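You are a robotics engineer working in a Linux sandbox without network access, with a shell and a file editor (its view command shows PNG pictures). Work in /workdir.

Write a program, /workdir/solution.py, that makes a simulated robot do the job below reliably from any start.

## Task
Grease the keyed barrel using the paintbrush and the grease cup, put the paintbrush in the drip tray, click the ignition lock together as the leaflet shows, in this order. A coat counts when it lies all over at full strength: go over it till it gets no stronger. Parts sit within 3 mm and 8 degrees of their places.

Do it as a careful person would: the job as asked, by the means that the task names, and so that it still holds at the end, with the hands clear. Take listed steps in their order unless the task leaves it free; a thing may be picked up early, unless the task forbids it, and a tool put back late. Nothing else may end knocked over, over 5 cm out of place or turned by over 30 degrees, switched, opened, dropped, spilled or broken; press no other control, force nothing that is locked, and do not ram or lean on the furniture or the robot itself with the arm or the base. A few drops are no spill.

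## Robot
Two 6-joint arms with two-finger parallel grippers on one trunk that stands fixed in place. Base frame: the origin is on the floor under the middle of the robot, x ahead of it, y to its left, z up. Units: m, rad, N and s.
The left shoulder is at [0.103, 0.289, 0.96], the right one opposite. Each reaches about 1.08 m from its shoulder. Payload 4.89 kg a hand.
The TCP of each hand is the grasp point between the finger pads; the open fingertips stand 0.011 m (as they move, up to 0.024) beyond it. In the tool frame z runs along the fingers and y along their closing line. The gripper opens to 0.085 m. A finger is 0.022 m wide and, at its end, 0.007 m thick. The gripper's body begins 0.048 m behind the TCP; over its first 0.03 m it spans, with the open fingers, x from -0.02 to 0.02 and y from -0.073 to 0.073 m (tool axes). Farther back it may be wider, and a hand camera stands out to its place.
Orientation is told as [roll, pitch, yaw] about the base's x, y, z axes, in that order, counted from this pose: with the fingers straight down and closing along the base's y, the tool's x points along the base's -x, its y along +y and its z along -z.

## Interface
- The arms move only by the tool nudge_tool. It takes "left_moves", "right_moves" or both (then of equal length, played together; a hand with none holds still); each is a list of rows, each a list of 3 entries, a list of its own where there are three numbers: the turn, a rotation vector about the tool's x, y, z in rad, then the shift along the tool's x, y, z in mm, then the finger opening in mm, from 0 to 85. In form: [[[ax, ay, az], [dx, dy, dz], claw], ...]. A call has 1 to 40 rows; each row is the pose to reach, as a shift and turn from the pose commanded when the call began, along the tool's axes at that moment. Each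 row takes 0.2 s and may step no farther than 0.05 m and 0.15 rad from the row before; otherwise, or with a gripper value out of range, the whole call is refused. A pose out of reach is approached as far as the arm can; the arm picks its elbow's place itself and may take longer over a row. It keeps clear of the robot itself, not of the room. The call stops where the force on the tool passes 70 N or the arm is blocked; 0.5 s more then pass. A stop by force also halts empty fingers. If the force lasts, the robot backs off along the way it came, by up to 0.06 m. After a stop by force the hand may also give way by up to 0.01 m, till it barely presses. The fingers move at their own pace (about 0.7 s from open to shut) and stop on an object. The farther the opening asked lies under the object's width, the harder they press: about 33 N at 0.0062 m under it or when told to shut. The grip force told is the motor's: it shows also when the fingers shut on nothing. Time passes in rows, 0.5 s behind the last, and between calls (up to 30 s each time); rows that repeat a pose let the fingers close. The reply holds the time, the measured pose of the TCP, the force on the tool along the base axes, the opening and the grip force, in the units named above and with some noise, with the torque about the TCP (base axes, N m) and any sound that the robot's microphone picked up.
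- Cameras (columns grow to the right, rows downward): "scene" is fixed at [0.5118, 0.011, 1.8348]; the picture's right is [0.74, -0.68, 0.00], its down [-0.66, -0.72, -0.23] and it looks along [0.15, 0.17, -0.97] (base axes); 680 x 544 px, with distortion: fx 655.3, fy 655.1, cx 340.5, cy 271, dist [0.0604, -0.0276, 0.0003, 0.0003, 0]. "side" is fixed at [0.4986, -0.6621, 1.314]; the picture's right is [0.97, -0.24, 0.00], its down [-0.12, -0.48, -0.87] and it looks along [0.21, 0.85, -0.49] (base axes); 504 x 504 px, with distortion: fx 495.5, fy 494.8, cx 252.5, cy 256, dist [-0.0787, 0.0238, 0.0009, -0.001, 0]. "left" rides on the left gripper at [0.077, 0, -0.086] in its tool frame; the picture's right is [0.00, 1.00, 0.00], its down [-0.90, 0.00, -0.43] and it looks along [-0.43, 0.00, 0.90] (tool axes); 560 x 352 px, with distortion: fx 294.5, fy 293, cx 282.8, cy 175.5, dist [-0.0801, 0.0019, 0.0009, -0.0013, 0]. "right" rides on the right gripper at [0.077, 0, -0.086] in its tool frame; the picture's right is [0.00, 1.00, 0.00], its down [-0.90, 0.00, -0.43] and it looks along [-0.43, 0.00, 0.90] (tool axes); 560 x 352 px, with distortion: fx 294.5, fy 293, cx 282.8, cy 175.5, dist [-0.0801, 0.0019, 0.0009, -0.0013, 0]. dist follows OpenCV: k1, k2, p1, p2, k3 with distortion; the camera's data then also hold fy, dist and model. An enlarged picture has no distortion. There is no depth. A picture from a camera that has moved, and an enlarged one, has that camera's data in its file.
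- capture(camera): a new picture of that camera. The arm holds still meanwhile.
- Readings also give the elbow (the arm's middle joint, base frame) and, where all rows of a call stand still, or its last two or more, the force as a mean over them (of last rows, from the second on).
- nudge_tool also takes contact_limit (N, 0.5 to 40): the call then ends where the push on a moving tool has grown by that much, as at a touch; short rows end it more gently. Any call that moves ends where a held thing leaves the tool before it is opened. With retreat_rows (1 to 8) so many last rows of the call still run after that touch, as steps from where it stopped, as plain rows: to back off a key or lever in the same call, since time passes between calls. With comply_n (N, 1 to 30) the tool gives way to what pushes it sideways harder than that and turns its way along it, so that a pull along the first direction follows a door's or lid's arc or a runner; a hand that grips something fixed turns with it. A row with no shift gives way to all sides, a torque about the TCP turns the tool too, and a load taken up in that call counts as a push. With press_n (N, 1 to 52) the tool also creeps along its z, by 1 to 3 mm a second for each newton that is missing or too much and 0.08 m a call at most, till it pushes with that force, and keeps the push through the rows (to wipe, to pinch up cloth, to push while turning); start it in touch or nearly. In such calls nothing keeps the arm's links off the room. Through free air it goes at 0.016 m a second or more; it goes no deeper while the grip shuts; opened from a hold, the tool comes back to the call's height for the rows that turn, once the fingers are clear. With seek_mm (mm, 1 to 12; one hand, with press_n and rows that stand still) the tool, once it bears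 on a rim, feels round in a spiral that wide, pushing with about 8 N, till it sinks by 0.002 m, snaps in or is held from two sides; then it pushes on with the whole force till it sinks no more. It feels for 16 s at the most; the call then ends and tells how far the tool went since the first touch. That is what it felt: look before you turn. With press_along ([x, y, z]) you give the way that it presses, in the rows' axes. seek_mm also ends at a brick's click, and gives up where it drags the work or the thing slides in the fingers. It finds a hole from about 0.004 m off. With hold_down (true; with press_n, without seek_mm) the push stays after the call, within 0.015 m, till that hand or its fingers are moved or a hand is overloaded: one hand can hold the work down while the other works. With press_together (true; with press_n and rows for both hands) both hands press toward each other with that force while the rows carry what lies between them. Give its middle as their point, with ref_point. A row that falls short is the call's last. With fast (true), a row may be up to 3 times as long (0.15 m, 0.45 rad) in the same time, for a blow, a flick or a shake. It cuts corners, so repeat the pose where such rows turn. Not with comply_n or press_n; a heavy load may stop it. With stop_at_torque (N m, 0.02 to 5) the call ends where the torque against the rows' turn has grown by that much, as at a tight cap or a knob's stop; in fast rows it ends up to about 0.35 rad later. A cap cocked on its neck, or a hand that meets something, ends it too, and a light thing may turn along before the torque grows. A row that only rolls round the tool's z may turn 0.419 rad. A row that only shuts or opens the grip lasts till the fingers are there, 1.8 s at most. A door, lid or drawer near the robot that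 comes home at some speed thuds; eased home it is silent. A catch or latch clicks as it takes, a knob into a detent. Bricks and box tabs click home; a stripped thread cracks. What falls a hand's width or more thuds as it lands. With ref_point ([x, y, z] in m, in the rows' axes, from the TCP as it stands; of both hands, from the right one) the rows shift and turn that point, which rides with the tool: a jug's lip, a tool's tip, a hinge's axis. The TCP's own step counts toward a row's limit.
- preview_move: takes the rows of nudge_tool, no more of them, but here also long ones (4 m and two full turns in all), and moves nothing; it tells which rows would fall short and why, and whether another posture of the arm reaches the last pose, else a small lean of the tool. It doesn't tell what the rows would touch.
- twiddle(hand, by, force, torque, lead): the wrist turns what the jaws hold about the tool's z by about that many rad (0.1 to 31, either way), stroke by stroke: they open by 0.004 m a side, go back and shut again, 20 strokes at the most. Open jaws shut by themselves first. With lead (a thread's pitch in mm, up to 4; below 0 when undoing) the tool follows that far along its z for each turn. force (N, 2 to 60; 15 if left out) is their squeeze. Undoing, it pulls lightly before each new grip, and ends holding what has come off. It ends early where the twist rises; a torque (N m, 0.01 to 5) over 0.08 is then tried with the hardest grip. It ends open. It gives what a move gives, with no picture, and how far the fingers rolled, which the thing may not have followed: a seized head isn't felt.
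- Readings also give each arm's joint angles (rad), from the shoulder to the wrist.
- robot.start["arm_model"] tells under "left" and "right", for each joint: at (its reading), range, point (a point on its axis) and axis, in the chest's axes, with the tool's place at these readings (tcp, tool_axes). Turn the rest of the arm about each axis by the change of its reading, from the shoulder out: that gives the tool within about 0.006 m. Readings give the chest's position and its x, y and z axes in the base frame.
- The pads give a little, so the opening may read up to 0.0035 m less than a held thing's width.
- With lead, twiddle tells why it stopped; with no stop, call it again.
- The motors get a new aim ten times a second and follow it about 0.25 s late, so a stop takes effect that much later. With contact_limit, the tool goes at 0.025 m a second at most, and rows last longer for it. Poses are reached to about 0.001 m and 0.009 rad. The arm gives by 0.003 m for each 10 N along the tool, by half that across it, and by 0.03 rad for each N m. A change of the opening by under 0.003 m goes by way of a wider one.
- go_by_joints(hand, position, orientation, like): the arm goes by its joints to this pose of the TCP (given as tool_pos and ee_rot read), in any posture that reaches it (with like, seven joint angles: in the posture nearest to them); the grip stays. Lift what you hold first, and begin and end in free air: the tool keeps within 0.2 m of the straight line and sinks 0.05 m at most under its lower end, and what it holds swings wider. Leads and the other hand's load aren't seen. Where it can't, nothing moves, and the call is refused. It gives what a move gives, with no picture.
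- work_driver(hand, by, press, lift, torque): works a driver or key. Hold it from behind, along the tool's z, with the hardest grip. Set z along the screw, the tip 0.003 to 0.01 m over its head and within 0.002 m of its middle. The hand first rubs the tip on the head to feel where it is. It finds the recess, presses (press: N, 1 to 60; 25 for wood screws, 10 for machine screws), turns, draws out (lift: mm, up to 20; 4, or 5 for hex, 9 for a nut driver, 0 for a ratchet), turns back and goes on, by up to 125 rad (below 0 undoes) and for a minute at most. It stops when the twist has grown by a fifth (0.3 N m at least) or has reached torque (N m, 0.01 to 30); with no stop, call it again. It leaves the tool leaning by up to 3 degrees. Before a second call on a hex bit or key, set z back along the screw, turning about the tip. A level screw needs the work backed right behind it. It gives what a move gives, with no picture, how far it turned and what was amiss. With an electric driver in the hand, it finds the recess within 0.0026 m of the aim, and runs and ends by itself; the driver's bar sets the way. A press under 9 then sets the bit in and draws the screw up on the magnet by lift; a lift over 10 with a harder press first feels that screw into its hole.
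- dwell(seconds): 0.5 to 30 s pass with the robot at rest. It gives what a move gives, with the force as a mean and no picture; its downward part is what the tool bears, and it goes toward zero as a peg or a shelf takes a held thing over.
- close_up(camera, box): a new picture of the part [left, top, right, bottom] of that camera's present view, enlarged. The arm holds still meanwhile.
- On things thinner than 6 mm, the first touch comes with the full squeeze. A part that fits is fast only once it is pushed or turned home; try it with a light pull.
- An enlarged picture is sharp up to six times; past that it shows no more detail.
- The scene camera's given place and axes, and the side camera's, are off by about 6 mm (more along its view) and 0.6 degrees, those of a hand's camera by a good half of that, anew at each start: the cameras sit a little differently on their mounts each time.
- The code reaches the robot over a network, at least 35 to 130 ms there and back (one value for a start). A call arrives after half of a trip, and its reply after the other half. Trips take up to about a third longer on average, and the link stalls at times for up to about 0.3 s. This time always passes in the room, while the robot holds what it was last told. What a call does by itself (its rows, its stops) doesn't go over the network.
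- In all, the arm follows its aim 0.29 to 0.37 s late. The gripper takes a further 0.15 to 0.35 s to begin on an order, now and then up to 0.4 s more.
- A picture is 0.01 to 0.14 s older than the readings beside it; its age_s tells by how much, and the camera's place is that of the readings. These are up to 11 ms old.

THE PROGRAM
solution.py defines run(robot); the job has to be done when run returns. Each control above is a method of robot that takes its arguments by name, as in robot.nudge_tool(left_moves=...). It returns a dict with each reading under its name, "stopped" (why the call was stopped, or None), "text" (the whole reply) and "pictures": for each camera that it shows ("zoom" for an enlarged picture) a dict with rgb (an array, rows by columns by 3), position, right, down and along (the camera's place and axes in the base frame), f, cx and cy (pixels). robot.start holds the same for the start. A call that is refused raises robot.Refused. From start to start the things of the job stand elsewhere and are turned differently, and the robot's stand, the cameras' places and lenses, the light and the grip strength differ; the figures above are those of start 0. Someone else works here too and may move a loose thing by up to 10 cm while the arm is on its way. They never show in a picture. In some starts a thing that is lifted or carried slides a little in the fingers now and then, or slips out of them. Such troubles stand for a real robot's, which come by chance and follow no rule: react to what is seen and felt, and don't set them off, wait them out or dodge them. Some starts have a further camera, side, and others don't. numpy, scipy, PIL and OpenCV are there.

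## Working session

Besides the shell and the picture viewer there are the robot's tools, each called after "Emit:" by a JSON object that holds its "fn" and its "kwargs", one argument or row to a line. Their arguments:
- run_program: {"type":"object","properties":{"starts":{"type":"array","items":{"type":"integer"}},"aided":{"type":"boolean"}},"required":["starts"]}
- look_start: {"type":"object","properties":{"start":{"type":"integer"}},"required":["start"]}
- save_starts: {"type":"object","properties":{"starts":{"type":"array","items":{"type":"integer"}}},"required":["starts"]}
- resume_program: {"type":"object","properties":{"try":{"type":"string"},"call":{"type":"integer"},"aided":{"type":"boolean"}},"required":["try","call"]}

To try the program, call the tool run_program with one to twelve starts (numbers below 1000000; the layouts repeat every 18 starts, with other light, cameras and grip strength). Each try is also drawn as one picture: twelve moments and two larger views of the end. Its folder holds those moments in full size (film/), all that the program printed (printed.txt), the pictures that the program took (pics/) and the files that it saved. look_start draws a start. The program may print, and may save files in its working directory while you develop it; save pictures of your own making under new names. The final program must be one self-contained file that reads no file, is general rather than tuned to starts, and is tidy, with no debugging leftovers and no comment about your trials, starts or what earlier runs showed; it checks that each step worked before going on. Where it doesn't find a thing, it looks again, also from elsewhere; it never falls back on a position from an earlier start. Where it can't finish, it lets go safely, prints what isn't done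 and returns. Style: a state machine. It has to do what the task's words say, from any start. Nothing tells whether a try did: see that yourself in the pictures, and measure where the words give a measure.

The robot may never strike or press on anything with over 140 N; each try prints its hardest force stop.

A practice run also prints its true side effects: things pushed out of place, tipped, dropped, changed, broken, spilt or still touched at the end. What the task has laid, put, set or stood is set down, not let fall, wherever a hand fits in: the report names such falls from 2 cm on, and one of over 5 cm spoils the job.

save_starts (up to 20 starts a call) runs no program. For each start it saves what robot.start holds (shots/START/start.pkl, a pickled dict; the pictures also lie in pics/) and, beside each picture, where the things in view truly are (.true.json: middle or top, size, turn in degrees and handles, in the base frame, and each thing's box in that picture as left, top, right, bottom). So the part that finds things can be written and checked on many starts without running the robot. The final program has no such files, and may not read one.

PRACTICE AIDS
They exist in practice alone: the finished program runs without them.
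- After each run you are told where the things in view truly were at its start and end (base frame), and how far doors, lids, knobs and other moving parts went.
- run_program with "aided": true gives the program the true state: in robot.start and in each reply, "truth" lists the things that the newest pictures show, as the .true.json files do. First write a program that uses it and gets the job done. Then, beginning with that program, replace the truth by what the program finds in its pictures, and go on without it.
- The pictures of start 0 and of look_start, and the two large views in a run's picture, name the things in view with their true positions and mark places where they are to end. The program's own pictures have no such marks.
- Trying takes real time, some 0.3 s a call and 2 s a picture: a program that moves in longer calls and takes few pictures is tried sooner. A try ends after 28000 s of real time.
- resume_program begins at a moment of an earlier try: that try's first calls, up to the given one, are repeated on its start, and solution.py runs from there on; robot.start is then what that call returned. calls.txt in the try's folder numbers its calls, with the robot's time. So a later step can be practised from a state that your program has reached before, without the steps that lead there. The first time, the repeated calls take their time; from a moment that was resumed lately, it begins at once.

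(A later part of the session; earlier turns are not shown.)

```bash
cd /workdir; cat src/50_bench.py src/55_plan.py src/60_pilot.py
```

```text
# ---------------------------------------------------------------- the bench

WORK_AREA = np.array([[-215.0, -255.0], [195.0, 420.0]])
FAR = 12.0


def gaps(points, obstacles):
    """The least distance, up to FAR, from the points to each obstacle."""
    found, columns = [], np.vstack([np.transpose(points), np.ones(len(points))])
    for shape, pose in obstacles:
        local = inverse(pose)[:3] @ columns
        near = local[:, (np.abs(local - shape.middle[:, None]) < (shape.high - shape.middle + FAR)[:, None]).all(axis=0)]
        found.append(min(FAR, shape.distance(near.T).min()) if near.size else FAR)
    return np.array(found or [FAR])


def tilt_of(pose):
    return angle_between(pose[:3, 2], UP)


class Bench:
    """What is known about the bench and the things on it."""

    def __init__(self):
        self.nest = None
        self.parts = lock_parts()
        self.barrel = self.parts[-1]
        self.cup, self.tray, self.brush = grease_kit()
        self.things = [self.cup, self.tray, self.brush, *self.parts]
        self.fitted = []

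    def at(self, x, y, z=0.0):
        return carry(self.nest, (x, y, z))

    def grid(self, low, high, pitch):
        return np.array([self.at(x, y) for x in np.arange(low[0], high[0], pitch)
                         for y in np.arange(low[1], high[1], pitch)])

    def fixtures(self):
        return [(shape, self.nest) for shape in (TABLE, *FIXTURES)]

    def loose(self, *without):
        return [thing for thing in self.things if thing.pose is not None and thing not in without]

    def obstacles(self, *without):
        keep_out = [(BACKDROP, self.nest @ BACKDROP_AT), (NEXT_STATION, self.nest)]
        return self.fixtures() + keep_out + [(thing.shape, thing.pose) for thing in self.loose(*without)]

    def screens(self, point, *without):
        """What stands near enough to the point to hide something there."""
        return [(thing.shape, thing.pose) for thing in self.loose(self.tray, *without)
                if norm(thing.middle - point) < thing.shape.radius + 45]

    def rested(self, thing, pose, way):
        """The pose moved along the upward way till the thing just lies on what is under it."""
        supports = self.fixtures() + [(t.shape, t.pose) for t in (self.tray,) if t.pose is not None and t is not thing]
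        pose = shifted(pose, 24 * way / way[2])
        for _ in range(8):
            pose = shifted(pose, -way * gaps(carry(pose, thing.points), supports).min())
        return pose

    def bench_tint(self, view, nest):
        bare = carry(nest, [(x, y, 0) for x in (-98, -92, -86) for y in range(-200, 400, 4)])
        return np.median(tint(view.colours(bare[view.shows(bare)])), axis=0)

    def likeness(self, view, thing):
        """How like the thing's colour each pixel is; nothing counts beyond the work area or on other things."""
        tints = tint(cv2.GaussianBlur(view.rgb, (0, 0), 1)) - self.bench_tint(view, self.nest)
        off = (tints - thing.colour) / thing.spread
        (x0, y0), (x1, y1) = WORK_AREA
        areas = [([self.at(x0, y0), self.at(x1, y0), self.at(x1, y1), self.at(x0, y1)], 1.0),
                 ([self.at(85, 300), self.at(x1, 300), self.at(x1, y1), self.at(85, y1)], 0.3)]
        areas += [(carry(other.pose, other.points), 0.3) for other in self.loose(thing, self.tray)]
        mask = np.zeros(view.rgb.shape[:2], np.float32)
        for points, value in areas:
            cv2.fillConvexPoly(mask, cv2.convexHull(view.project(points).astype(np.int32)), value)
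        return (mask / (1 + np.sum(off ** 2, axis=2) ** 2)).astype(np.float32)

    def scan(self, view, thing, tilts):
        """Where the thing may be in a view of the whole work area, the likeliest first."""
        shape, likeness, tried = thing.shape, self.likeness(view, thing), []
        size = np.ptp(WORK_AREA, axis=0)
        cell = size / ((3, 4) if shape.high[2] < 60 and shape.radius < 100 else (1, 1))
        for attitude in thing.attitudes(tilts, 90 * DEG):
            lift = 4 - ((shape.body - shape.middle) @ attitude[2]).min()
            for x, y in itertools.product(*(np.arange(*span) for span in zip(WORK_AREA[0] + cell / 2, WORK_AREA[1], cell))):
                guess = thing.placed(self.at(x, y, lift), attitude)
                tried.append(view.search(shape, guess, max(cell) / 2, 2.0, likeness))
        spots = []
        for pose, _ in sorted(tried, key=lambda entry: -entry[1]):
            near = sum(norm(carry(pose, shape.middle) - carry(spot, shape.middle)) < 20 for spot in spots)
            if near < 2 and len(spots) < 10:
                spots.append(pose)
        found = []
        for pose in spots:
            pose = self.rested(thing, pose, unit(view.eye - carry(pose, shape.middle)))
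            prior = stiffness(4, 0.2 if thing in self.parts else 0.003, 0.2, height=1)
            pose = fit(shape, pose, [view], prior, shape.pitch * np.array([3, 2.3, 1.5, 1]))[0]
            found.append(view.search(shape, pose, 0, likeness=likeness))
        return [pose for pose, score in sorted(found, key=lambda entry: -entry[1]) if score > 0.04]

    def free_spots(self, thing, count=2):
        """Flat places, well apart, where the thing can stand clear of the others and of the nest."""
        others = np.vstack([carry(other.pose, other.points[::4]) for other in self.loose(thing)])

        def merit(point):
            room = min(np.linalg.norm((others - point)[:, :2], axis=1).min(), norm(point - self.at(0, 0)) - 35)
            return min(room, 85) - 0.08 * norm(point - self.at(-50, 120))

        chosen = []
        rim = np.array([min(thing.shape.radius + 4, 34) * level(angle) for angle in ANY_YAW[::3]] + [np.zeros(3)])
        for point in sorted(self.grid((-155, 40), (70, 330), 15), key=merit, reverse=True):
            if len(chosen) < count and all(norm(point - other) > 55 for other in chosen):
                heights = [10 - gaps([place + 10 * UP], self.fixtures()).min() for place in point + rim]
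                if np.ptp(heights) < 0.5:
                    chosen.append(point + heights[0] * UP)
        return chosen

    def twist(self, part):
        """By how much a part is turned from the way that the leaflet shows."""
        yaw = bearing(self.nest[:3, :3].T @ part.pose[:3, 0])
        return (yaw + part.period / 2) % part.period - part.period / 2 if part.period else 0.0

    def home(self, part):
        """Whether a part is down in its place, turned rightly or not."""
        off = part.pose[:3, 3] - self.at(0, 0, part.seat)
        return norm(off[:2]) < 2.4 and abs(off[2]) < 1.8 and tilt_of(part.pose) < 6 * DEG

    def brush_in_tray(self):
        if self.brush.pose is None or self.tray.pose is None:
            return False
        local = carry(inverse(self.tray.pose) @ self.brush.pose, [(0, 0, 0), (0, 0, BRUSH.high[2])])
        return bool(np.all(np.abs(local) < (27, 148, 14)))

    def seated(self, part):
        return part.pose is not None and self.home(part) and abs(self.twist(part)) < 6.5 * DEG


# ---------------------------------------------------------------- planning grasps

PLAY = 8.0          # the fingers open by this much more than the width that they are to hold
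HOVER = 42.0        # the hand waits this far above its grasp
MOST_LEAN = 66 * DEG
LEANS = DEG * np.array([0, 7, -7, 15, -15] + [sign * a for a in range(25, 125, 10) for sign in (1, -1)])


@dataclass
class Stance:
    """A hand's pose on a grip, in the thing's frame and before its yaw about the thing's axis."""
    grip: Grip
    lean: float
    pose: np.ndarray
    cost: float


@dataclass
class Plan:
    arm: Arm
    width: float
    grasp: np.ndarray   # the hand's pose at the thing
    goal: np.ndarray    # the thing's pose when it is put down
    cost: float


def stances(grips, leans, depths=(2, 4, 6.5, 10)):
    """The stances in which the pads cover enough of the grip, the firmest first."""
    found = []
    for grip, lean, share, depth in itertools.product(grips, leans, (0.2, 0.5, 0.8), depths):
        axes = FINGERS_DOWN @ turn([0, lean, 0])
        tips = UP * (grip.low + share * (grip.high - grip.low)) + depth * axes[:, 2]
        on_pad = (np.outer(np.arange(grip.low + 0.25, grip.high, 0.5), UP) - tips) @ axes
        covered = 0.5 * np.sum((np.abs(on_pad[:, 0]) < 10) & (on_pad[:, 2] < -0.7))
        if covered >= 4:
            cost = grip.cost + 0.8 * abs(math.sin(lean)) + max(0, 14 - covered) / 5 + max(0, 5 - depth) * abs(lean) / 4
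            found.append(Stance(grip, lean, frame(tips - tip_length(grip.width) * axes[:, 2], axes), cost))
    return sorted(found, key=lambda stance: stance.cost)


@lru_cache(maxsize=None)
def hand_points(width):
    """Points on a hand that is about to close on this width."""
    shut = hand_shape(width).samples[:, :3]
    return np.vstack([hand_shape(width + PLAY).samples[::2, :3], shut[shut[:, 2] > 18]])


def way_out(hand):
    """The steepest way up along the faces of the pads."""
    return unit(UP - hand[:3, 1] * hand[2, 1])


def arm_points(arm, hand, points):
    """Points of the hand and its load, and the sides of the wrist that face the bench and the leaflet."""
    joints = arm.joints(hand)
    return np.vstack([carry(hand, points), joints - 62 * UP, joints + 62 * unit((1, 0, -0.6))])


def strain(arm, hand, width, obstacles):
    """How awkward a hand pose is to reach and how tight it is there; infinite if it will not do."""
    if -hand[2, 2] < math.cos(MOST_LEAN):
        return np.inf
    hover = shifted(hand, HOVER * way_out(hand))
    spare, roll = min(arm.spare(hand), arm.spare(hover)), abs(arm.roll(hand))
    if spare < REACH_SPARE or roll > ROLL_RANGE - 10 * DEG:
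        return np.inf
    points = arm_points(arm, hand, hand_points(width))
    clear = gaps(points, obstacles)
    if clear.min() < 0.8 or gaps(points + 16 * way_out(hand), obstacles).min() < 0.8:
        return np.inf
    return 3 * np.sum(np.maximum(0, 1 - clear / 6) ** 2) + max(0, 25 - spare) / 25 + 0.08 * roll + 1 + hand[2, 2]


def landing(arm, seat, width, goals, obstacles):
    """The least awkward hand pose that brings a thing, seated so in the hand, to one of the goals."""
    best, unseat = (np.inf, None), inverse(seat)
    for cost, goal in goals:
        if cost < best[0] - 0.3:
            hand = goal @ unseat
            best = min(best, (cost + strain(arm, hand, width, obstacles), hand), key=lambda entry: entry[0])
    return best


def plan_move(thing, goals, any_yaw, choices, arms, obstacles):
    """The best way to take the thing to one of the goals, which are pairs of cost and pose; or None.

    With any_yaw, the thing may arrive turned about its own axis.
    """
    best, loosest = None, np.inf
    for stance in choices:
        if stance.cost > loosest:
            break
        width, landings = stance.grip.width, {}
        for arm, yaw in itertools.product(arms, stance.grip.yaws):
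            hold, key = frame(R=spin(yaw)) @ stance.pose, (arm, None if any_yaw else yaw)
            grasp = thing.pose @ hold
            if stance.cost + landings.get(key, [0])[0] >= (best.cost if best else np.inf):
                continue
            cost = stance.cost + strain(arm, grasp, width, obstacles)
            if cost == np.inf or thing.shape.distance(carry(hold, hand_shape(width + 4).samples[:, :3])).min() < 1:
                continue
            if key not in landings:
                landings[key] = landing(arm, inverse(stance.pose if any_yaw else hold), width, goals, obstacles)
            cost += landings[key][0]
            if cost < (best.cost if best else np.inf):
                best = Plan(arm, width, grasp, landings[key][1] @ inverse(hold), cost)
                loosest = min(loosest, cost - 0.2, stance.cost + max(0.8, cost / 3))
    return best


class Planner:
    """Chooses the goals for a thing and finds the grasp that takes it there."""

    def __init__(self, rig, bench):
        self.rig, self.bench = rig, bench

    def seat_goals(self, part):
        yaws = np.arange(0, 359 * DEG, part.period) if part.period else ANY_YAW
        return [(0.0, self.bench.nest @ frame(part.seat * UP, spin(yaw))) for yaw in yaws]

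    def spot_goals(self, part, attitudes):
        """The free places with each of the attitudes, which are pairs of cost and turn."""
        return [(0.3 * rank + cost, frame(spot - (part.points @ attitude[2]).min() * UP, attitude))
                for rank, spot in enumerate(self.bench.free_spots(part)) for cost, attitude in attitudes]

    def standing_goals(self, part):
        """Upright on a free place; a round part is squat, and rights itself from a slant."""
        slants = (0,) if part.period else (0, 22 * DEG, -22 * DEG)
        return self.spot_goals(part, [(2 * abs(slant), spin(yaw) @ turn([0, slant, 0]))
                                      for slant in slants for yaw in ANY_YAW[::3]])

    def lying_goals(self, part):
        """On its side with its top towards the robot, from where a hand can stand it up."""
        axis = part.pose[:3, 2]
        headings = [bearing(axis)] if abs(axis[2]) < 0.7 else bearing(part.pose[:3, 0]) + ANY_YAW[::6]
        return self.spot_goals(part, [
            (abs(off), spin(np.pi + off - heading) @ swing(axis, level(heading)) @ part.pose[:3, :3])
            for heading in headings for off in (0, 35 * DEG, -35 * DEG)])

    def brush_goals(self, pose, lifts):
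        """The brush over a pose, rolled any way and lifted a little, as the fingers need room under it."""
        return [(0.2 * lift, shifted(pose, lift * UP) @ frame(R=spin(yaw))) for lift in lifts for yaw in ANY_YAW]

    def rest_goals(self):
        return self.brush_goals(self.bench.nest @ BRUSH_ON_REST, (0,))

    def tray_goals(self):
        brush, floor = self.bench.brush, carry(self.bench.tray.pose, (0, 0, 8.4))
        poses = [brush.placed(floor, self.bench.tray.pose[:3, :3] @ turn([end, 0, 0])) for end in (LYING, -LYING)]
        return [goal for pose in poses for goal in self.brush_goals(pose, (3, 7, 10, 13, 16))]

    def to_seat(self, part, *without):
        goals = self.seat_goals(part)
        loose = [(other.shape, other.pose) for other in self.bench.loose(part, *self.bench.fitted, *without)]
        if gaps(carry(goals[0][1], part.points), loose).min() < 4:
            return None
        return plan_move(part, goals, not part.period, stances(part.grips, LEANS[:7]), self.rig.arms,
                         self.bench.obstacles(part, *without))

    def to_spot(self, part, *without):
        """To a free place, upright if that can be done at once and else on its side."""
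        choices, obstacles = stances(part.grips, LEANS), self.bench.obstacles(part, *without)
        plan = plan_move(part, self.standing_goals(part), True, choices, self.rig.arms, obstacles)
        if plan is None and tilt_of(part.pose) > 50 * DEG:
            plan = plan_move(part, self.lying_goals(part), False, choices, self.rig.arms, obstacles)
        return plan

    def to_hold(self, barrel, *without):
        """The barrel by the flats of its key, in line with the left hand."""
        return plan_move(barrel, self.standing_goals(barrel), True, stances([KEY_FLATS], LEANS[:1]), [self.rig.left],
                         self.bench.obstacles(barrel, *without))

    def to_paint(self, brush, *without):
        """The brush deep in the right hand, slanting forward like a pen."""
        return plan_move(brush, self.tray_goals(), True, stances([HANDLE], [60 * DEG], [9]), [self.rig.right],
                         self.bench.obstacles(brush, *without))

    def to_rest(self, brush, *without):
        return self.lay_brush(self.rest_goals(), without)

    def to_tray(self, brush, *without):
        return self.lay_brush(self.tray_goals(), without)

    def lay_brush(self, goals, without):
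        brush, choices = self.bench.brush, stances([HANDLE, HANDLE_MIDDLE], [LYING], (3.0, 6.5))
        return plan_move(brush, goals, True, choices, self.rig.arms, self.bench.obstacles(brush, *without))

    def goal_for(self, arm, goals):
        """The one of the goals that suits what the hand holds."""
        hand = landing(arm, arm.load.seat, arm.load.width, goals, self.bench.obstacles())[1]
        if hand is None:
            raise Trouble(f"there is no room to put down the {arm.load.thing.name}")
        return hand @ arm.load.seat

    def in_the_way(self, thing, planner):
        """A loose part near the thing or near the nest without which the planner finds a way; or None."""
        def distance(other):
            return min(thing.shape.distance(carry(inverse(thing.pose), [other.middle]))[0],
                       norm(other.middle - self.bench.at(0, 0)))

        others = [part for part in self.bench.loose(thing, *self.bench.fitted) if part in self.bench.parts]
        others = sorted((other for other in others if distance(other) < 90), key=distance)
        for count in range(1, len(others) + 1):
            if planner(thing, *others[:count]):
                return others[count - 1]
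        return None


# ---------------------------------------------------------------- moving about

class Pilot:
    """Takes the hands from place to place over the things on the bench."""

    def __init__(self, rig, bench):
        self.rig, self.bench = rig, bench

    @staticmethod
    def outline(arm):
        """Points of the hand and of what it holds, in the tool's frame."""
        if arm.load is None:
            return hand_shape(arm.jaw).samples[::2, :3]
        return np.vstack([hand_shape(arm.load.width).samples[::2, :3], carry(arm.load.seat, arm.load.thing.points)])

    def clearance(self, arm, poses):
        points, obstacles = self.outline(arm), self.bench.obstacles()
        return min(gaps(arm_points(arm, pose, points), obstacles).min() for pose in poses)

    def go(self, arm, goal):
        """Up, across and down to the goal, no higher than the things on the way make it."""
        points, other = self.outline(arm), self.rig.other(arm)

        def over(height, step):
            floor = self.bench.nest[2, 3] + height
            return [arm.drawn_in(shifted(pose, UP * max(0, floor - carry(pose, points)[:, 2].min())))
                    for pose in [arm.aim] + arm.steps([goal], step, step / 320)]

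        height = max(range(40, 161, 20), key=lambda h: min(self.clearance(arm, over(h, 25)), FAR - 1) - h / 100)
        way = over(height, 44)
        if other.load is None and min(arm.room(pose, other) for pose in way + [goal]) < 25:
            self.park(other)
        arm.move(way[0], *way, way[-1], goal, goal, step=49.0)

    def park(self, arm):
        if norm(arm.aim[:3, 3] - arm.rest[:3, 3]) > 10:
            arm.jaw = WIDE if self.clearance(arm, [arm.aim]) >= FAR else arm.jaw
            self.go(arm, arm.rest)
```

```bash
cd /workdir; cat src/65_eyes.py src/70_hands.py
```

```text
# ---------------------------------------------------------------- finding things

SURE, LIKELY = 0.56, 0.36       # scores of a sighting
TILTS = ((UPRIGHT, 25 * DEG), (LYING,), (INVERTED,))


class Eyes:
    """Finds the things with the scene camera and measures them with those of the hands."""

    def __init__(self, rig, bench, pilot):
        self.rig, self.bench, self.pilot = rig, bench, pilot

    def peer(self, arm, point, half, yaw=0.0, lean=0.0, distance=210):
        """A view of the point from above; the hand leans as far as its reach needs."""
        arm.jaw = WIDE
        for lean in np.arange(lean, MOST_LEAN, 4 * DEG):
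            axes = hand_axes(arm.heading(point) + yaw, lean, bearing(point - arm.shoulder))
            hand = arm.camera.hand_pose(point, distance, axes)
            hand = shifted(hand, UP * max(0, self.bench.nest[2, 3] + 120 - hand[2, 3]))
            if arm.reaches(hand):
                self.pilot.go(arm, hand)
                return arm.camera.look(point, half)
        raise Trouble("a place to look at is out of reach")

    def nearer_arm(self, point):
        return min(self.rig.arms, key=lambda arm: norm(arm.shoulder - point))

    def find_station(self):
        """The nest's pose, roughly, from the whole scene picture."""
        middle, extent = np.array([750, 50, BENCH_HEIGHT]), np.array([480, 680, 0])
        ground = overhead([self.rig.scene.look(middle, np.inf)], middle - extent, middle + extent, middle[2] + 8, 0.7)
        tried = [ground.search(STATION, frame(middle, spin(yaw)), 330) for yaw in np.arange(-30, 31, 1.5) * DEG]
        self.bench.nest, score = max(tried, key=lambda entry: entry[1])
        if score < 0.12:
            raise Trouble("the nest is not to be seen")

    def calibrate(self, arm):
        """Finds how the hand's camera sits on its mount, and returns the nest's pose as that hand sees it."""
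        nest, views = self.bench.nest, []
        for yaw, lean in ((-65, 0), (0, 28), (65, 0)):
            point = carry(nest, (0, 0, 10))
            view = self.peer(arm, point, 62 if views else np.inf, yaw * DEG * arm.outward, lean * DEG)
            if not views:
                nest = fit(NEST, view.search(STATION, nest, 45)[0], [view], stiffness(5, 0.003, 0.03))[0]
                arm.camera.bench_tint = self.bench.bench_tint(view, nest)
                view = arm.camera.look(carry(nest, (0, 0, 10)), 62)
            views.append(view)
        mount, nest, score = calibrate(views, arm.camera.mount, nest)
        if score < 0.25:
            raise Trouble(f"the {arm.side} camera does not make out the nest")
        arm.camera.mount = mount
        return nest

    def overview(self):
        """The work area from straight above, brought into line with the nest."""
        for arm in self.rig.arms:
            self.pilot.park(arm)
        nest = self.bench.nest
        tiles = [self.rig.scene.look(self.bench.at(x, y), 165) for x in (-110, 80) for y in (-190, 40, 270)]
        view = overhead(tiles, nest[:2, 3] - (260, 300), nest[:2, 3] + (260, 440), nest[2, 3] + 10, 1.5)
        seen = fit(STATION, view.search(STATION, nest, 40)[0], [view], stiffness(5, 0.0003, 0.03, 8),
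                   (5, 4, 3, 2, 1.5, 1.5))[0]
        view.pose = nest @ inverse(seen) @ view.pose
        return view

    def survey(self):
        """Sees that each loose thing is where it is believed to be, and seeks those that are not."""
        view = self.overview()
        for thing in self.bench.loose(*self.bench.fitted):
            if view.search(thing.shape, thing.pose, 3, likeness=self.bench.likeness(view, thing))[1] < thing.faintest:
                thing.lose()
        for thing in self.bench.things:
            if thing.pose is None:
                self.seek(thing, view)

    def places(self, thing, overview):
        """Poses at which a lost thing may be: where it was, where the overview has its like, then from elsewhere."""
        if thing.last_seen is not None and thing in self.bench.parts:
            yield thing.placed(thing.last_seen, np.eye(3))
        overview = overview or self.overview()
        yield from self.bench.scan(overview, thing, thing.usual)[:5]
        yield from self.bench.scan(overview, thing, thing.rare)[:3]
        for y in (-170, 0, 170, 340):
            point = self.bench.at(-20, y)
            view = self.peer(self.nearer_arm(point), point, np.inf, distance=380)
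            yield from self.bench.scan(view, thing, thing.usual + thing.rare)[:2]

    def seek(self, thing, overview=None):
        best, tried = None, []
        for count, guess in enumerate(self.places(thing, overview)):
            middle = carry(guess, thing.shape.middle)
            if best and count > 5:
                break
            if all(norm((middle - other)[:2]) > 12 for other in tried):
                tried.append(middle)
                seen = self.inspect(thing, guess)
                if seen.score > (best.score if best else LIKELY):
                    best = seen
                if best and best.score > (SURE if thing in self.bench.parts else LIKELY):
                    break
        if best is None:
            raise Trouble(f"the {thing.name} is not to be found")
        thing.pose = best.pose

    def inspect(self, thing, guess):
        """A sighting of the thing near a guessed pose, from two close views; it scores 0 if it is something else."""
        point, is_part = carry(guess, thing.shape.middle), thing in self.bench.parts
        arm, screens = self.nearer_arm(point), self.bench.screens(point, thing)
        views = [self.peer(arm, point, min(thing.shape.radius + 12, 130), yaw * arm.outward,
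                           distance=210 if is_part else 300) for yaw in (-60 * DEG, 30 * DEG)]
        classes = [[thing.placed(point, turned) for turned in thing.attitudes(tilts, 30 * DEG)]
                   for tilts in TILTS] if is_part else [[guess]]
        prior = stiffness(4, 0.25, 0.25) if is_part else stiffness(4, 0.02, 0.02, 1)
        seen = max((recognise(thing.shape, guesses, views, 14, prior, screens) for guesses in classes),
                   key=lambda sighting: sighting.evidence)
        seen.pose = thing.right_way_round(seen.pose, views)
        colours = np.vstack([tint(view.colours(carry(seen.pose, thing.shape.body))) for view in views])
        off = (np.median(colours, axis=0) - arm.camera.bench_tint - thing.colour) / thing.spread
        middle = carry(seen.pose, thing.shape.middle)
        others = [other for other in self.bench.loose(thing, self.bench.tray, *self.bench.fitted)]
        if off @ off > 4.5 or any(norm(other.middle - middle) < 12 for other in others):
            seen.score = 0.0
        return seen

    def screens(self, point, *without):
        """The hands and the things that may hide something near the point."""
        hands = [(hand_shape(round(arm.opening)), arm.pose) for arm in self.rig.arms
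                 if norm(arm.pose[:3, 3] - point) < 320]
        held = [(arm.load.thing.shape, arm.carried) for arm in self.rig.arms
                if arm.load and arm.load.thing not in without]
        return hands + held + self.bench.screens(point, *without)

    def refine(self, thing, views, prior, radius=5):
        """Fits a thing that should be about where it is believed to be; it is lost if it is not."""
        screens = self.screens(thing.middle, thing) + [(NEST, self.bench.nest)]
        slid = views[0].search(thing.shape, thing.pose, radius, screens=screens)[0]
        poses = [fit(thing.shape, pose, views, prior, FINE, screens)[0] for pose in (thing.pose, slid)]
        seen = max((Sighting(thing.shape, pose, views, screens) for pose in poses), key=lambda s: s.evidence)
        if seen.score < 0.3:
            thing.lose()
            raise Trouble(f"the {thing.name} is no longer where it was")
        thing.pose = seen.pose

    def confirm(self, arm, thing, radius=5):
        """A look at a thing from the hand that is over it."""
        view = arm.camera.look(thing.middle, thing.shape.radius + radius)
        self.refine(thing, [view], stiffness(2, 0.01, 0.05, 0.3), radius)

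    def watch(self, arm, point):
        """Brings the other hand's camera to where it sees the point from the side."""
        helper = self.rig.other(arm)
        helper.jaw = helper.jaw if helper.load else WIDE
        for distance, side in itertools.product((270, 320), (75, 60, 90, 45, 105, 30, 15)):
            towards = -side * DEG * helper.outward
            hand = helper.camera.hand_pose(point, distance, hand_axes(towards, 35 * DEG, towards))
            if helper.reaches(hand) and helper.room(hand, arm) > 25 and self.pilot.clearance(helper, [hand]) > 8:
                return self.pilot.go(helper, hand)
        raise Trouble(f"the {helper.side} hand finds no place to look from")

    def both(self, point, half):
        return [arm.camera.look(point, half) for arm in self.rig.arms]

    def weigh_up(self, arm, views, radius=5):
        """Measures how the thing sits in the hand."""
        thing, guess = arm.load.thing, arm.carried
        screens = self.screens(carry(guess, thing.shape.middle), thing)
        prior = grip_stiffness(arm.pose, guess)
        slid = recognise(thing.shape, [guess], views, radius, prior, screens)
        kept = Sighting(thing.shape, fit(thing.shape, guess, views, prior, FINE, screens)[0], views, screens)
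        seen = max(slid, kept, key=lambda sighting: sighting.evidence)
        if seen.score < 0.2:
            raise Trouble(f"the {thing.name} is not seen in the {arm.side} hand")
        arm.load.seat = inverse(arm.pose) @ seen.pose


# ---------------------------------------------------------------- handling things

class Hands:
    """Picks things up, sets them down and fits the parts of the lock."""

    def __init__(self, rig, bench, pilot, eyes, planner):
        self.rig, self.bench, self.pilot, self.eyes, self.planner = rig, bench, pilot, eyes, planner

    def grip(self, thing, plan):
        arm, hold = plan.arm, inverse(thing.pose) @ plan.grasp
        arm.jaw = plan.width + PLAY
        self.pilot.go(arm, shifted(plan.grasp, HOVER * way_out(plan.grasp)))
        self.eyes.confirm(arm, thing)
        grasp = thing.pose @ hold
        arm.move(shifted(grasp, HOVER * way_out(grasp)))
        arm.feel(grasp, 4, step=4.0)
        if norm(arm.pose[:3, 3] - grasp[:3, 3]) < 3:
            arm.settle(grasp)
            arm.set_jaw(0)
        if not -3.5 < arm.opening - plan.width < 1.5:
            self.let_go(arm, plan.width)
            thing.lose()
            raise Trouble(f"the {arm.side} hand did not get hold of the {thing.name}")
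        missed = carry(inverse(arm.pose), grasp[:3, 3]) * (1, 0, 1)
        arm.load, thing.pose = Load(thing, shifted(inverse(hold), missed), plan.width), None

    def pick(self, thing, plan):
        self.grip(thing, plan)
        self.rise(plan.arm)

    @staticmethod
    def rise(arm):
        arm.move(shifted(arm.aim, HOVER * way_out(arm.aim)), step=14.0)

    def let_go(self, arm, width):
        if arm.load:
            arm.load.thing.pose, arm.load = arm.carried, None
        arm.set_jaw(width + PLAY)
        self.rise(arm)

    def hover(self, arm, goal):
        """Brings the load to just over its goal."""
        obstacles, points = self.bench.obstacles(), arm.load.thing.points
        lift = next((h for h in range(8, 70, 2) if gaps(carry(goal, points) + h * UP, obstacles).min() > 7.5), 70)
        hand = goal @ inverse(arm.load.seat)
        self.pilot.go(arm, shifted(hand, (lift + 12) * UP))
        if arm.feel(shifted(hand, lift * UP), 3, step=4.0):
            arm.move(shifted(arm.aim, 8 * UP))
        return lift

    def line_up(self, arm, goal, lift):
        """Puts the load straight over its goal, and returns the hand's pose at the goal."""
        hand = goal @ inverse(arm.load.seat)
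        arm.move(shifted(hand, lift * UP), step=10.0)
        arm.settle(shifted(hand, lift * UP), within=0.3)
        return hand

    def put(self, arm, goal):
        """Sets the load down at the goal."""
        thing = arm.load.thing
        lift = self.hover(arm, goal)
        if thing in self.bench.parts and self.rig.other(arm).load is None:
            point = carry(arm.carried, thing.shape.middle)
            self.eyes.watch(arm, point)
            self.eyes.weigh_up(arm, self.eyes.both(point, thing.shape.radius + 10))
        hand = self.line_up(arm, goal, lift)
        arm.feel(shifted(hand, -10 * UP), 1.5, step=1.0)
        self.let_go(arm, arm.load.width)
        if thing in self.bench.parts:
            thing.lose()
            self.eyes.seek(thing)
        else:
            thing.pose = self.bench.rested(thing, goal, UP)
            self.eyes.confirm(arm, thing, 15)

    def free(self, thing, planner):
        """The planner's way to take the thing; first it is stood up, or rid of its neighbours, if need be."""
        for _ in range(5):
            plan = planner(thing)
            if plan:
                return plan
            moved = self.planner.in_the_way(thing, planner) or thing
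            plan = self.planner.to_rest(moved) if moved is self.bench.brush else self.planner.to_spot(moved)
            if plan is None or plan.arm.load:
                break
            self.pick(moved, plan)
            self.put(plan.arm, plan.goal)
        raise Trouble(f"the {thing.name} cannot be taken where it lies")

    def take(self, thing, planner):
        plan = self.free(thing, planner)
        self.pick(thing, plan)
        return plan

    def empty(self):
        """Sets down what the hands hold: the brush on its rest, a part on a free place."""
        for arm in reversed(self.rig.arms):
            arm.aim = arm.pose
            arm.play([arm.aim])
            if arm.load:
                thing = arm.load.thing
                if thing is self.bench.brush:
                    goals = self.planner.rest_goals()
                else:
                    goals = self.planner.standing_goals(thing)
                self.put(arm, self.planner.goal_for(arm, goals))

    def aim_at_mate(self, arm, goal):
        """Measures the held part and the one that is to guide it; returns the goal set onto that."""
        part = arm.load.thing
        point = carry(arm.carried, (0, 0, 0))
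        views = self.eyes.both(point, 40)
        self.eyes.weigh_up(arm, views)
        if part.mate is None:
            nest = fit(NEST, self.bench.nest, views, stiffness(1, 0.001, 0.003, 0.3), FINE, self.eyes.screens(point))[0]
            return nest @ inverse(self.bench.nest) @ goal
        mate = self.bench.parts[part.mate]
        self.eyes.refine(mate, views, stiffness(1, 0.01, 0.03, 0.3), radius=0)
        return frame(np.r_[mate.pose[:2, 3], goal[2, 3]], spin(self.bench.twist(mate)) @ goal[:3, :3])

    def push_home(self, arm, hand):
        """Lowers the held part into its place and presses it till it is down; tells whether it got there."""
        arm.feel(shifted(hand, -3 * UP), 3)
        if arm.load.thing.snaps:
            arm.press(-UP, 20, rows=5)
        if arm.pose[2, 3] - hand[2, 3] > 1.5:
            arm.press(-UP, 20 if arm.load.thing.snaps else 10, seek_mm=3)
        return arm.pose[2, 3] - hand[2, 3] < 1.5

    def insert(self, arm, goal):
        part = arm.load.thing
        lift = self.hover(arm, goal)
        self.eyes.watch(arm, carry(arm.carried, (0, 0, 0)))
        for _ in range(3):
            goal = self.aim_at_mate(arm, goal)
            hand = self.line_up(arm, goal, lift - 4)
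            if self.push_home(arm, hand):
                break
            arm.move(shifted(hand, lift * UP), step=5.0)
        else:
            raise Trouble(f"the {part.name} does not go into its place")
        self.let_go(arm, arm.load.width)
        part.pose = goal
        self.eyes.refine(part, self.eyes.both(part.middle, 40), stiffness(2, 0.05, 0.08, 2))
```

```bash
cd /workdir; cat src/75_painter.py src/80_job.py tools/dev.py tools/m1.py tools/build.sh
```

```text
# ---------------------------------------------------------------- greasing

BARREL_RADIUS = 6.5
GREASE_LEVEL = 38.0
STROKE_HEIGHTS = (9.5, 9.5, 9.5, 12, 14.5, 17, 19.5, 22, 24, 26, 26, 26)    # along the rows of wafers
SWEEP = 42 * DEG
STEEP = 72 * DEG


class Painter:
    """The left hand rolls the barrel to and fro while the right one holds the loaded brush against it."""

    def __init__(self, rig, bench, pilot, eyes):
        self.holder, self.worker = rig.left, rig.right
        self.bench, self.pilot, self.eyes = bench, pilot, eyes

    @property
    def spot(self):
        """Where the brush meets the barrel's axis."""
        return self.bench.at(-110, -55, 100)

    @property
    def heading(self):
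        return self.holder.heading(self.spot) + 150 * DEG

    def barrel_hand(self, side, roll=0.0, height=18.0):
        """The holder's pose that has this side of the barrel, at this height, towards the brush."""
        barrel = frame(self.spot - height * UP, spin(self.heading + side * np.pi / 2 + roll))
        return barrel @ inverse(self.holder.load.seat)

    def brush_hand(self, tip, steep=0.0):
        """The worker's pose that has the brush's tip at this point."""
        seat, axes = self.worker.load.seat, hand_axes(self.heading)
        axes = swing(axes @ seat[:3, 2], math.sin(steep) * UP - math.cos(steep) * level(self.heading)) @ axes
        return frame(tip - axes @ seat[:3, 3], axes)

    def before(self, gap):
        return self.brush_hand(self.spot - (BARREL_RADIUS + gap) * level(self.heading))

    def make_way(self):
        aside = self.bench.at(-110, 190, 100) - self.spot
        self.pilot.go(self.holder, shifted(self.holder.aim, self.spot + aside - carry(self.holder.aim @ self.holder.load.seat, (0, 0, 18))))

    def dip(self):
        cup, worker = self.bench.cup, self.worker
        self.make_way()
        self.pilot.go(worker, self.brush_hand(carry(cup.pose, (0, 0, 70)), STEEP))
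        self.eyes.confirm(worker, cup, 15)
        surface = self.brush_hand(carry(cup.pose, (0, 0, GREASE_LEVEL)), STEEP)
        worker.move(shifted(surface, 32 * UP))
        touched = worker.feel(shifted(surface, 8 * UP), 2, step=4.0) or worker.feel(shifted(surface, -12 * UP), 1.5, 1.0)
        depth = surface[2, 3] - worker.pose[2, 3]
        worker.move(shifted(worker.aim, (32 + depth) * UP), step=10.0)
        if not touched or depth < -10:
            raise Trouble("the brush did not reach the grease")
        self.pilot.go(worker, self.before(60))

    def brush_on(self, side):
        holder, worker = self.holder, self.worker
        self.pilot.go(holder, self.barrel_hand(side))
        worker.move(self.before(15), self.before(15))
        self.eyes.weigh_up(worker, [holder.camera.look(carry(worker.carried, (0, 0, 15)), 40)], 8)
        holder.move(self.barrel_hand(side, -SWEEP, STROKE_HEIGHTS[0]))
        worker.move(self.before(4))
        worker.settle(self.before(4))
        worker.press(level(self.heading), 1, rows=10, hold_down=True)
        advance = (worker.pose - self.before(0))[:3, 3] @ level(self.heading)
        if advance < 6:
            poses = []
            for count, height in enumerate(STROKE_HEIGHTS):
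                rolls = SWEEP * np.array([-0.6, 0, 0.6, 1, 1]) * (-1) ** count
                poses += [self.barrel_hand(side, roll, height) for roll in rolls]
            holder.play(poses, fast=True)
        worker.aim = worker.pose
        worker.move(self.before(60))
        if advance >= 6:
            raise Trouble("the brush missed the barrel")

    def strength(self, side):
        """How amber the coat is, piece by piece along one side of the barrel."""
        holder, worker = self.holder, self.worker
        axes = self.before(0)[:3, :3]
        self.pilot.go(worker, frame(self.spot - axes @ (-100, -90, 130), axes))
        facing = wrap(bearing(self.spot - carry(worker.pose, worker.camera.mount[:3, 3])) - self.heading)
        self.pilot.go(holder, self.barrel_hand(side, facing))
        views = self.eyes.both(self.spot + 8 * UP, 34)
        self.eyes.weigh_up(holder, views)
        view = worker.camera.look(self.spot, 18)
        across, along = np.meshgrid(np.linspace(-2.2, 2.2, 9), np.linspace(9, 27.5, 60))
        points = np.dstack([across, np.full_like(along, side * BARREL_RADIUS), along]).reshape(6, -1, 3)
        rgb = view.colours(carry(holder.carried, points))
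        return np.percentile((rgb[..., 0] - rgb[..., 2]) / (rgb.mean(axis=-1) + 5), 65, axis=1)

    def coat(self):
        """Goes over both sides, each time with fresh grease, till the coat gets no stronger anywhere."""
        before = np.array([self.strength(side) for side in (1, -1)])
        for _ in range(6):
            self.dip()
            for side in (-1, 1):
                self.brush_on(side)
            after = np.array([self.strength(side) for side in (1, -1)])
            print("coat:", np.round(100 * after).astype(int).tolist())
            if after.min() > 0.25 and np.max(after - before) < 0.05:
                self.make_way()
                return
            before = after
        raise Trouble("the coat does not get even")


# ---------------------------------------------------------------- the job

class State(Enum):
    ORIENT = auto()
    SURVEY = auto()
    TAKE_BARREL = auto()
    TAKE_BRUSH = auto()
    GREASE = auto()
    STOW_BRUSH = auto()
    STAND_BARREL = auto()
    FIT_PART = auto()
    RECOVER = auto()
    GIVE_UP = auto()
    DONE = auto()


class Job:
    """The state machine: each state is a method that returns the next state."""
    MOST_TROUBLES = 12

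    def __init__(self, robot):
        self.rig, self.bench = Rig(robot), Bench()
        self.pilot, self.planner = Pilot(self.rig, self.bench), Planner(self.rig, self.bench)
        self.eyes = Eyes(self.rig, self.bench, self.pilot)
        self.hands = Hands(self.rig, self.bench, self.pilot, self.eyes, self.planner)
        self.painter = Painter(self.rig, self.bench, self.pilot, self.eyes)
        self.oriented, self.greased, self.troubles = False, False, 0

    def run(self):
        state = State.ORIENT
        while state is not State.DONE:
            print(f"{self.rig.readings['time']:5.0f} s  {state.name}")
            try:
                state = getattr(self, state.name.lower())()
            except Trouble as trouble:
                print("trouble:", trouble)
                self.troubles += 1
                if state is State.GIVE_UP:
                    break
                state = State.RECOVER if self.troubles <= self.MOST_TROUBLES else State.GIVE_UP
        print("not done: " + "; ".join(self.undone()) if self.undone() else "the job is done")

    def undone(self):
        steps = [("greasing the barrel", self.greased), ("the brush in the drip tray", self.bench.brush_in_tray())]
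        steps += [(f"fitting the {part.name}", part in self.bench.fitted) for part in self.bench.parts]
        return [step for step, done in steps if not done]

    def orient(self):
        for arm in self.rig.arms:
            arm.move(arm.rest)
        self.eyes.find_station()
        seen = []
        for arm in self.rig.arms:
            self.bench.nest = self.eyes.calibrate(arm)
            seen.append(self.bench.nest)
        self.bench.nest = nudged(seen[0], difference(seen[1], seen[0]) / 2 + np.r_[0.4 * UP, 0, 0, 0])
        self.bench.brush.pose = self.bench.nest @ BRUSH_ON_REST
        self.oriented = True
        return State.SURVEY

    def survey(self):
        self.eyes.survey()
        if not self.greased:
            return State.TAKE_BARREL
        if not self.bench.brush_in_tray():
            return State.TAKE_BRUSH
        return State.FIT_PART if self.undone() else State.DONE

    def take_barrel(self):
        self.hands.free(self.bench.brush, self.planner.to_paint)
        self.hands.take(self.bench.barrel, self.planner.to_hold)
        self.painter.make_way()
        return State.TAKE_BRUSH

    def take_brush(self):
        self.hands.take(self.bench.brush, self.planner.to_tray if self.greased else self.planner.to_paint)
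        return State.STOW_BRUSH if self.greased else State.GREASE

    def grease(self):
        self.painter.coat()
        self.greased = True
        return State.STOW_BRUSH

    def stow_brush(self):
        arm, tray = self.rig.holder_of(self.bench.brush), self.bench.tray
        self.pilot.go(arm, shifted(self.planner.goal_for(arm, self.planner.tray_goals()) @ inverse(arm.load.seat), 60 * UP))
        self.eyes.confirm(arm, tray, 12)
        self.hands.put(arm, self.planner.goal_for(arm, self.planner.tray_goals()))
        if not self.bench.brush_in_tray():
            raise Trouble("the brush does not lie in the tray")
        return State.STAND_BARREL

    def stand_barrel(self):
        arm = self.rig.holder_of(self.bench.barrel)
        if arm:
            self.hands.put(arm, self.planner.goal_for(arm, self.planner.standing_goals(self.bench.barrel)))
        return State.SURVEY

    def fit_part(self):
        part = self.bench.parts[len(self.bench.fitted)]
        if not self.bench.seated(part):
            plan = self.hands.take(part, self.planner.to_seat)
            self.hands.insert(plan.arm, plan.goal)
        if not self.bench.seated(part):
            raise Trouble(f"the {part.name} does not sit right")
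        self.bench.fitted.append(part)
        return State.SURVEY

    def recover(self):
        if not self.oriented:
            return State.ORIENT
        self.hands.empty()
        return State.SURVEY

    def give_up(self):
        if self.oriented:
            self.hands.empty()
            for arm in self.rig.arms:
                self.pilot.park(arm)
        return State.DONE


def run(robot):
    Job(robot).run()

# ======== dev layer
import re,time as _t,traceback,pickle
np.set_printoptions(precision=1,suppress=True,linewidth=200)
class D: truth={}; job=None; n=0; t0=_t.process_time(); loud=False
def now(): return f"{D.job.rig.readings['time']:6.1f} #{D.n:<4d}" if D.job else ''
def log(*a): print(now(),*a,flush=True)
_call=Rig.call
def call(s,name,**kw):
    r=_call(s,name,**kw); D.n+=1
    for t in r.get('truth') or []: D.truth[t['name']]=t
    extra=[l for l in r['text'].split('\n') if l and not re.match(r'(left_|right_|chest|time|truth|picture|left joints|right joints)',l)]
    if name!='close_up' and (r['stopped'] or extra): log('    ~',[e[:110] for e in extra])
    return r
Rig.call=call
def rel(p): return p-D.job.bench.nest[:3,3]
def pd(T): return f"{rel(T[:3,3])} t{tilt_of(T)/DEG:.0f} y{bearing(T[:3,0])/DEG:.0f}"
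def err(th,T):
    t=D.truth.get(th.name)
    if not t or 'centre' not in t: return ''
    return f"| err{carry(T,th.shape.middle)-1000*np.array(t['centre'])} Tt{t.get('tilt')} Ty{t.get('yaw')}"
def snap(tag,views,items):
    ims=[]
    for v in views:
        im=cv2.resize(v.rgb.astype(np.uint8),None,fx=1.25,fy=1.25,interpolation=cv2.INTER_CUBIC)
        for (sh,T,sc),col in zip(items,((255,0,0),(0,255,0),(0,255,255))):
            for u in (v.project(v.edges(sh,T,sc)[0])+.5)*1.25-.5: cv2.circle(im,(int(u[0]*8),int(u[1]*8)),7,col,-1,cv2.LINE_AA,3)
        ims.append(cv2.resize(im,(700,438)))
    cv2.imwrite(f'v{D.n:04d}_{tag}.jpg',np.hstack(ims)[...,::-1],[1,80])
def hook(cls,name,after=None,before=None):
    f=getattr(cls,name); static=isinstance(cls.__dict__[name],staticmethod)
    def g(*a,**k):
        if before: before(*a,**k)
        r=f(*a,**k)
        if after: after(r,*a,**k)
        return r
    setattr(cls,name,staticmethod(g) if static else g)
_S=Sighting.__init__
def S(s,shape,pose,views,screens=()): _S(s,shape,pose,views,screens); s.a=(shape,views,screens); D.seen=(getattr(D,'seen',[])+[s])[-12:]
Sighting.__init__=S
def best(T): return min(D.seen,key=lambda s:np.abs(s.pose-T).sum())
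def a_inspect(r,s,th,g): log('  inspect',th.name,pd(r.pose),f's{r.score:.2f}',err(th,r.pose)); snap('ins_'+th.name[-4:].strip(),r.a[1],[(th.shape,r.pose,r.a[2])])
hook(Eyes,'inspect',a_inspect)
_refine=Eyes.refine
def refine(s,th,views,*a,**k):
    p=th.pose
    try: _refine(s,th,views,*a,**k)
    finally:
        b=best(th.pose if th.pose is not None else p); d=difference(b.pose,p)
        log('  refine',th.name,pd(b.pose),f's{b.score:.2f} d{d[:3]}{d[3:]/DEG}',err(th,b.pose)); snap('ref_'+th.name[-4:].strip(),views,[(th.shape,b.pose,b.a[2])])
Eyes.refine=refine
_weigh=Eyes.weigh_up
def weigh(s,arm,views,*a,**k):
    p=arm.load.seat; th=arm.load.thing
    try: _weigh(s,arm,views,*a,**k)
    finally:
        b=best(arm.carried); d=difference(arm.load.seat,p)
        log('  weigh',th.name,pd(b.pose),f's{b.score:.2f} tool d{d[:3]}{d[3:]/DEG}',err(th,b.pose)); snap('wei_'+th.name[-4:].strip(),views,[(th.shape,b.pose,b.a[2])])
Eyes.weigh_up=weigh
hook(Eyes,'calibrate',lambda r,s,arm:log('  cal',arm.side,r[:3,3],f'{bearing(r[:3,0])/DEG:.2f}',(r[:3,3]-1000*np.array(D.truth['paintbrush']['centre'])-[124.95,76.9,-25]) if 'paintbrush' in D.truth else ''))
def b_grip(s,th,p):
    h=inverse(th.pose)@p.grasp; log('  grip',th.name,p.arm.side,f'c{p.cost:.1f} w{p.width} a{angle_between(h[:3,2],-UP)/DEG:.0f} z{carry(h,[0,0,tip_length(p.width)])[2]:.0f} lean{angle_between(p.grasp[:3,2],-UP)/DEG:.0f} goal',pd(p.goal))
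hook(Hands,'grip',lambda r,s,th,p:log(f'  gripped w={p.arm.opening:.1f} f={float(p.arm.reading("gripper_force")):.0f}'),b_grip)
def foot(arm): return f"{pd(arm.carried) if arm.load else rel(arm.pose[:3,3])} F{arm.reading('ft_force')}"
hook(Arm,'feel',lambda r,arm,goal,*a,**k:log('   feel',arm.side,'touched' if r else 'free',foot(arm),'left',goal[:3,3]-arm.pose[:3,3]) if r or arm.load else None)
hook(Arm,'press',lambda r,arm,way,f,**k:log('   press',f,k,foot(arm)))
hook(Hands,'line_up',lambda r,s,arm,goal,lift:log('   lined up',pd(arm.carried),'goal',pd(goal)))
def run(robot):
    D.truth={t['name']:t for t in robot.start.get('truth') or []}
    job=D.job=Job(robot); job.MOST_TROUBLES=globals().get('TROUBLES',2)
    try:
        if 'setup' in globals(): setup(job)
        job.run()
    except Exception: traceback.print_exc(); print(traceback.format_exc())
    print(f'cpu {_t.process_time()-D.t0:.0f}s calls {D.n}')
def setup(job):
    b=D.truth['paintbrush']['centre']
    if b[1]>-0.02:   # assembly only
        job.greased=True; job.bench.brush_in_tray=lambda:True
#!/bin/bash
cd /workdir; cat src/*.py "$@" > solution.py; python3 -m pyflakes solution.py 2>/dev/null; python3 -c "compile(open('solution.py').read(),'s','exec')"
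```

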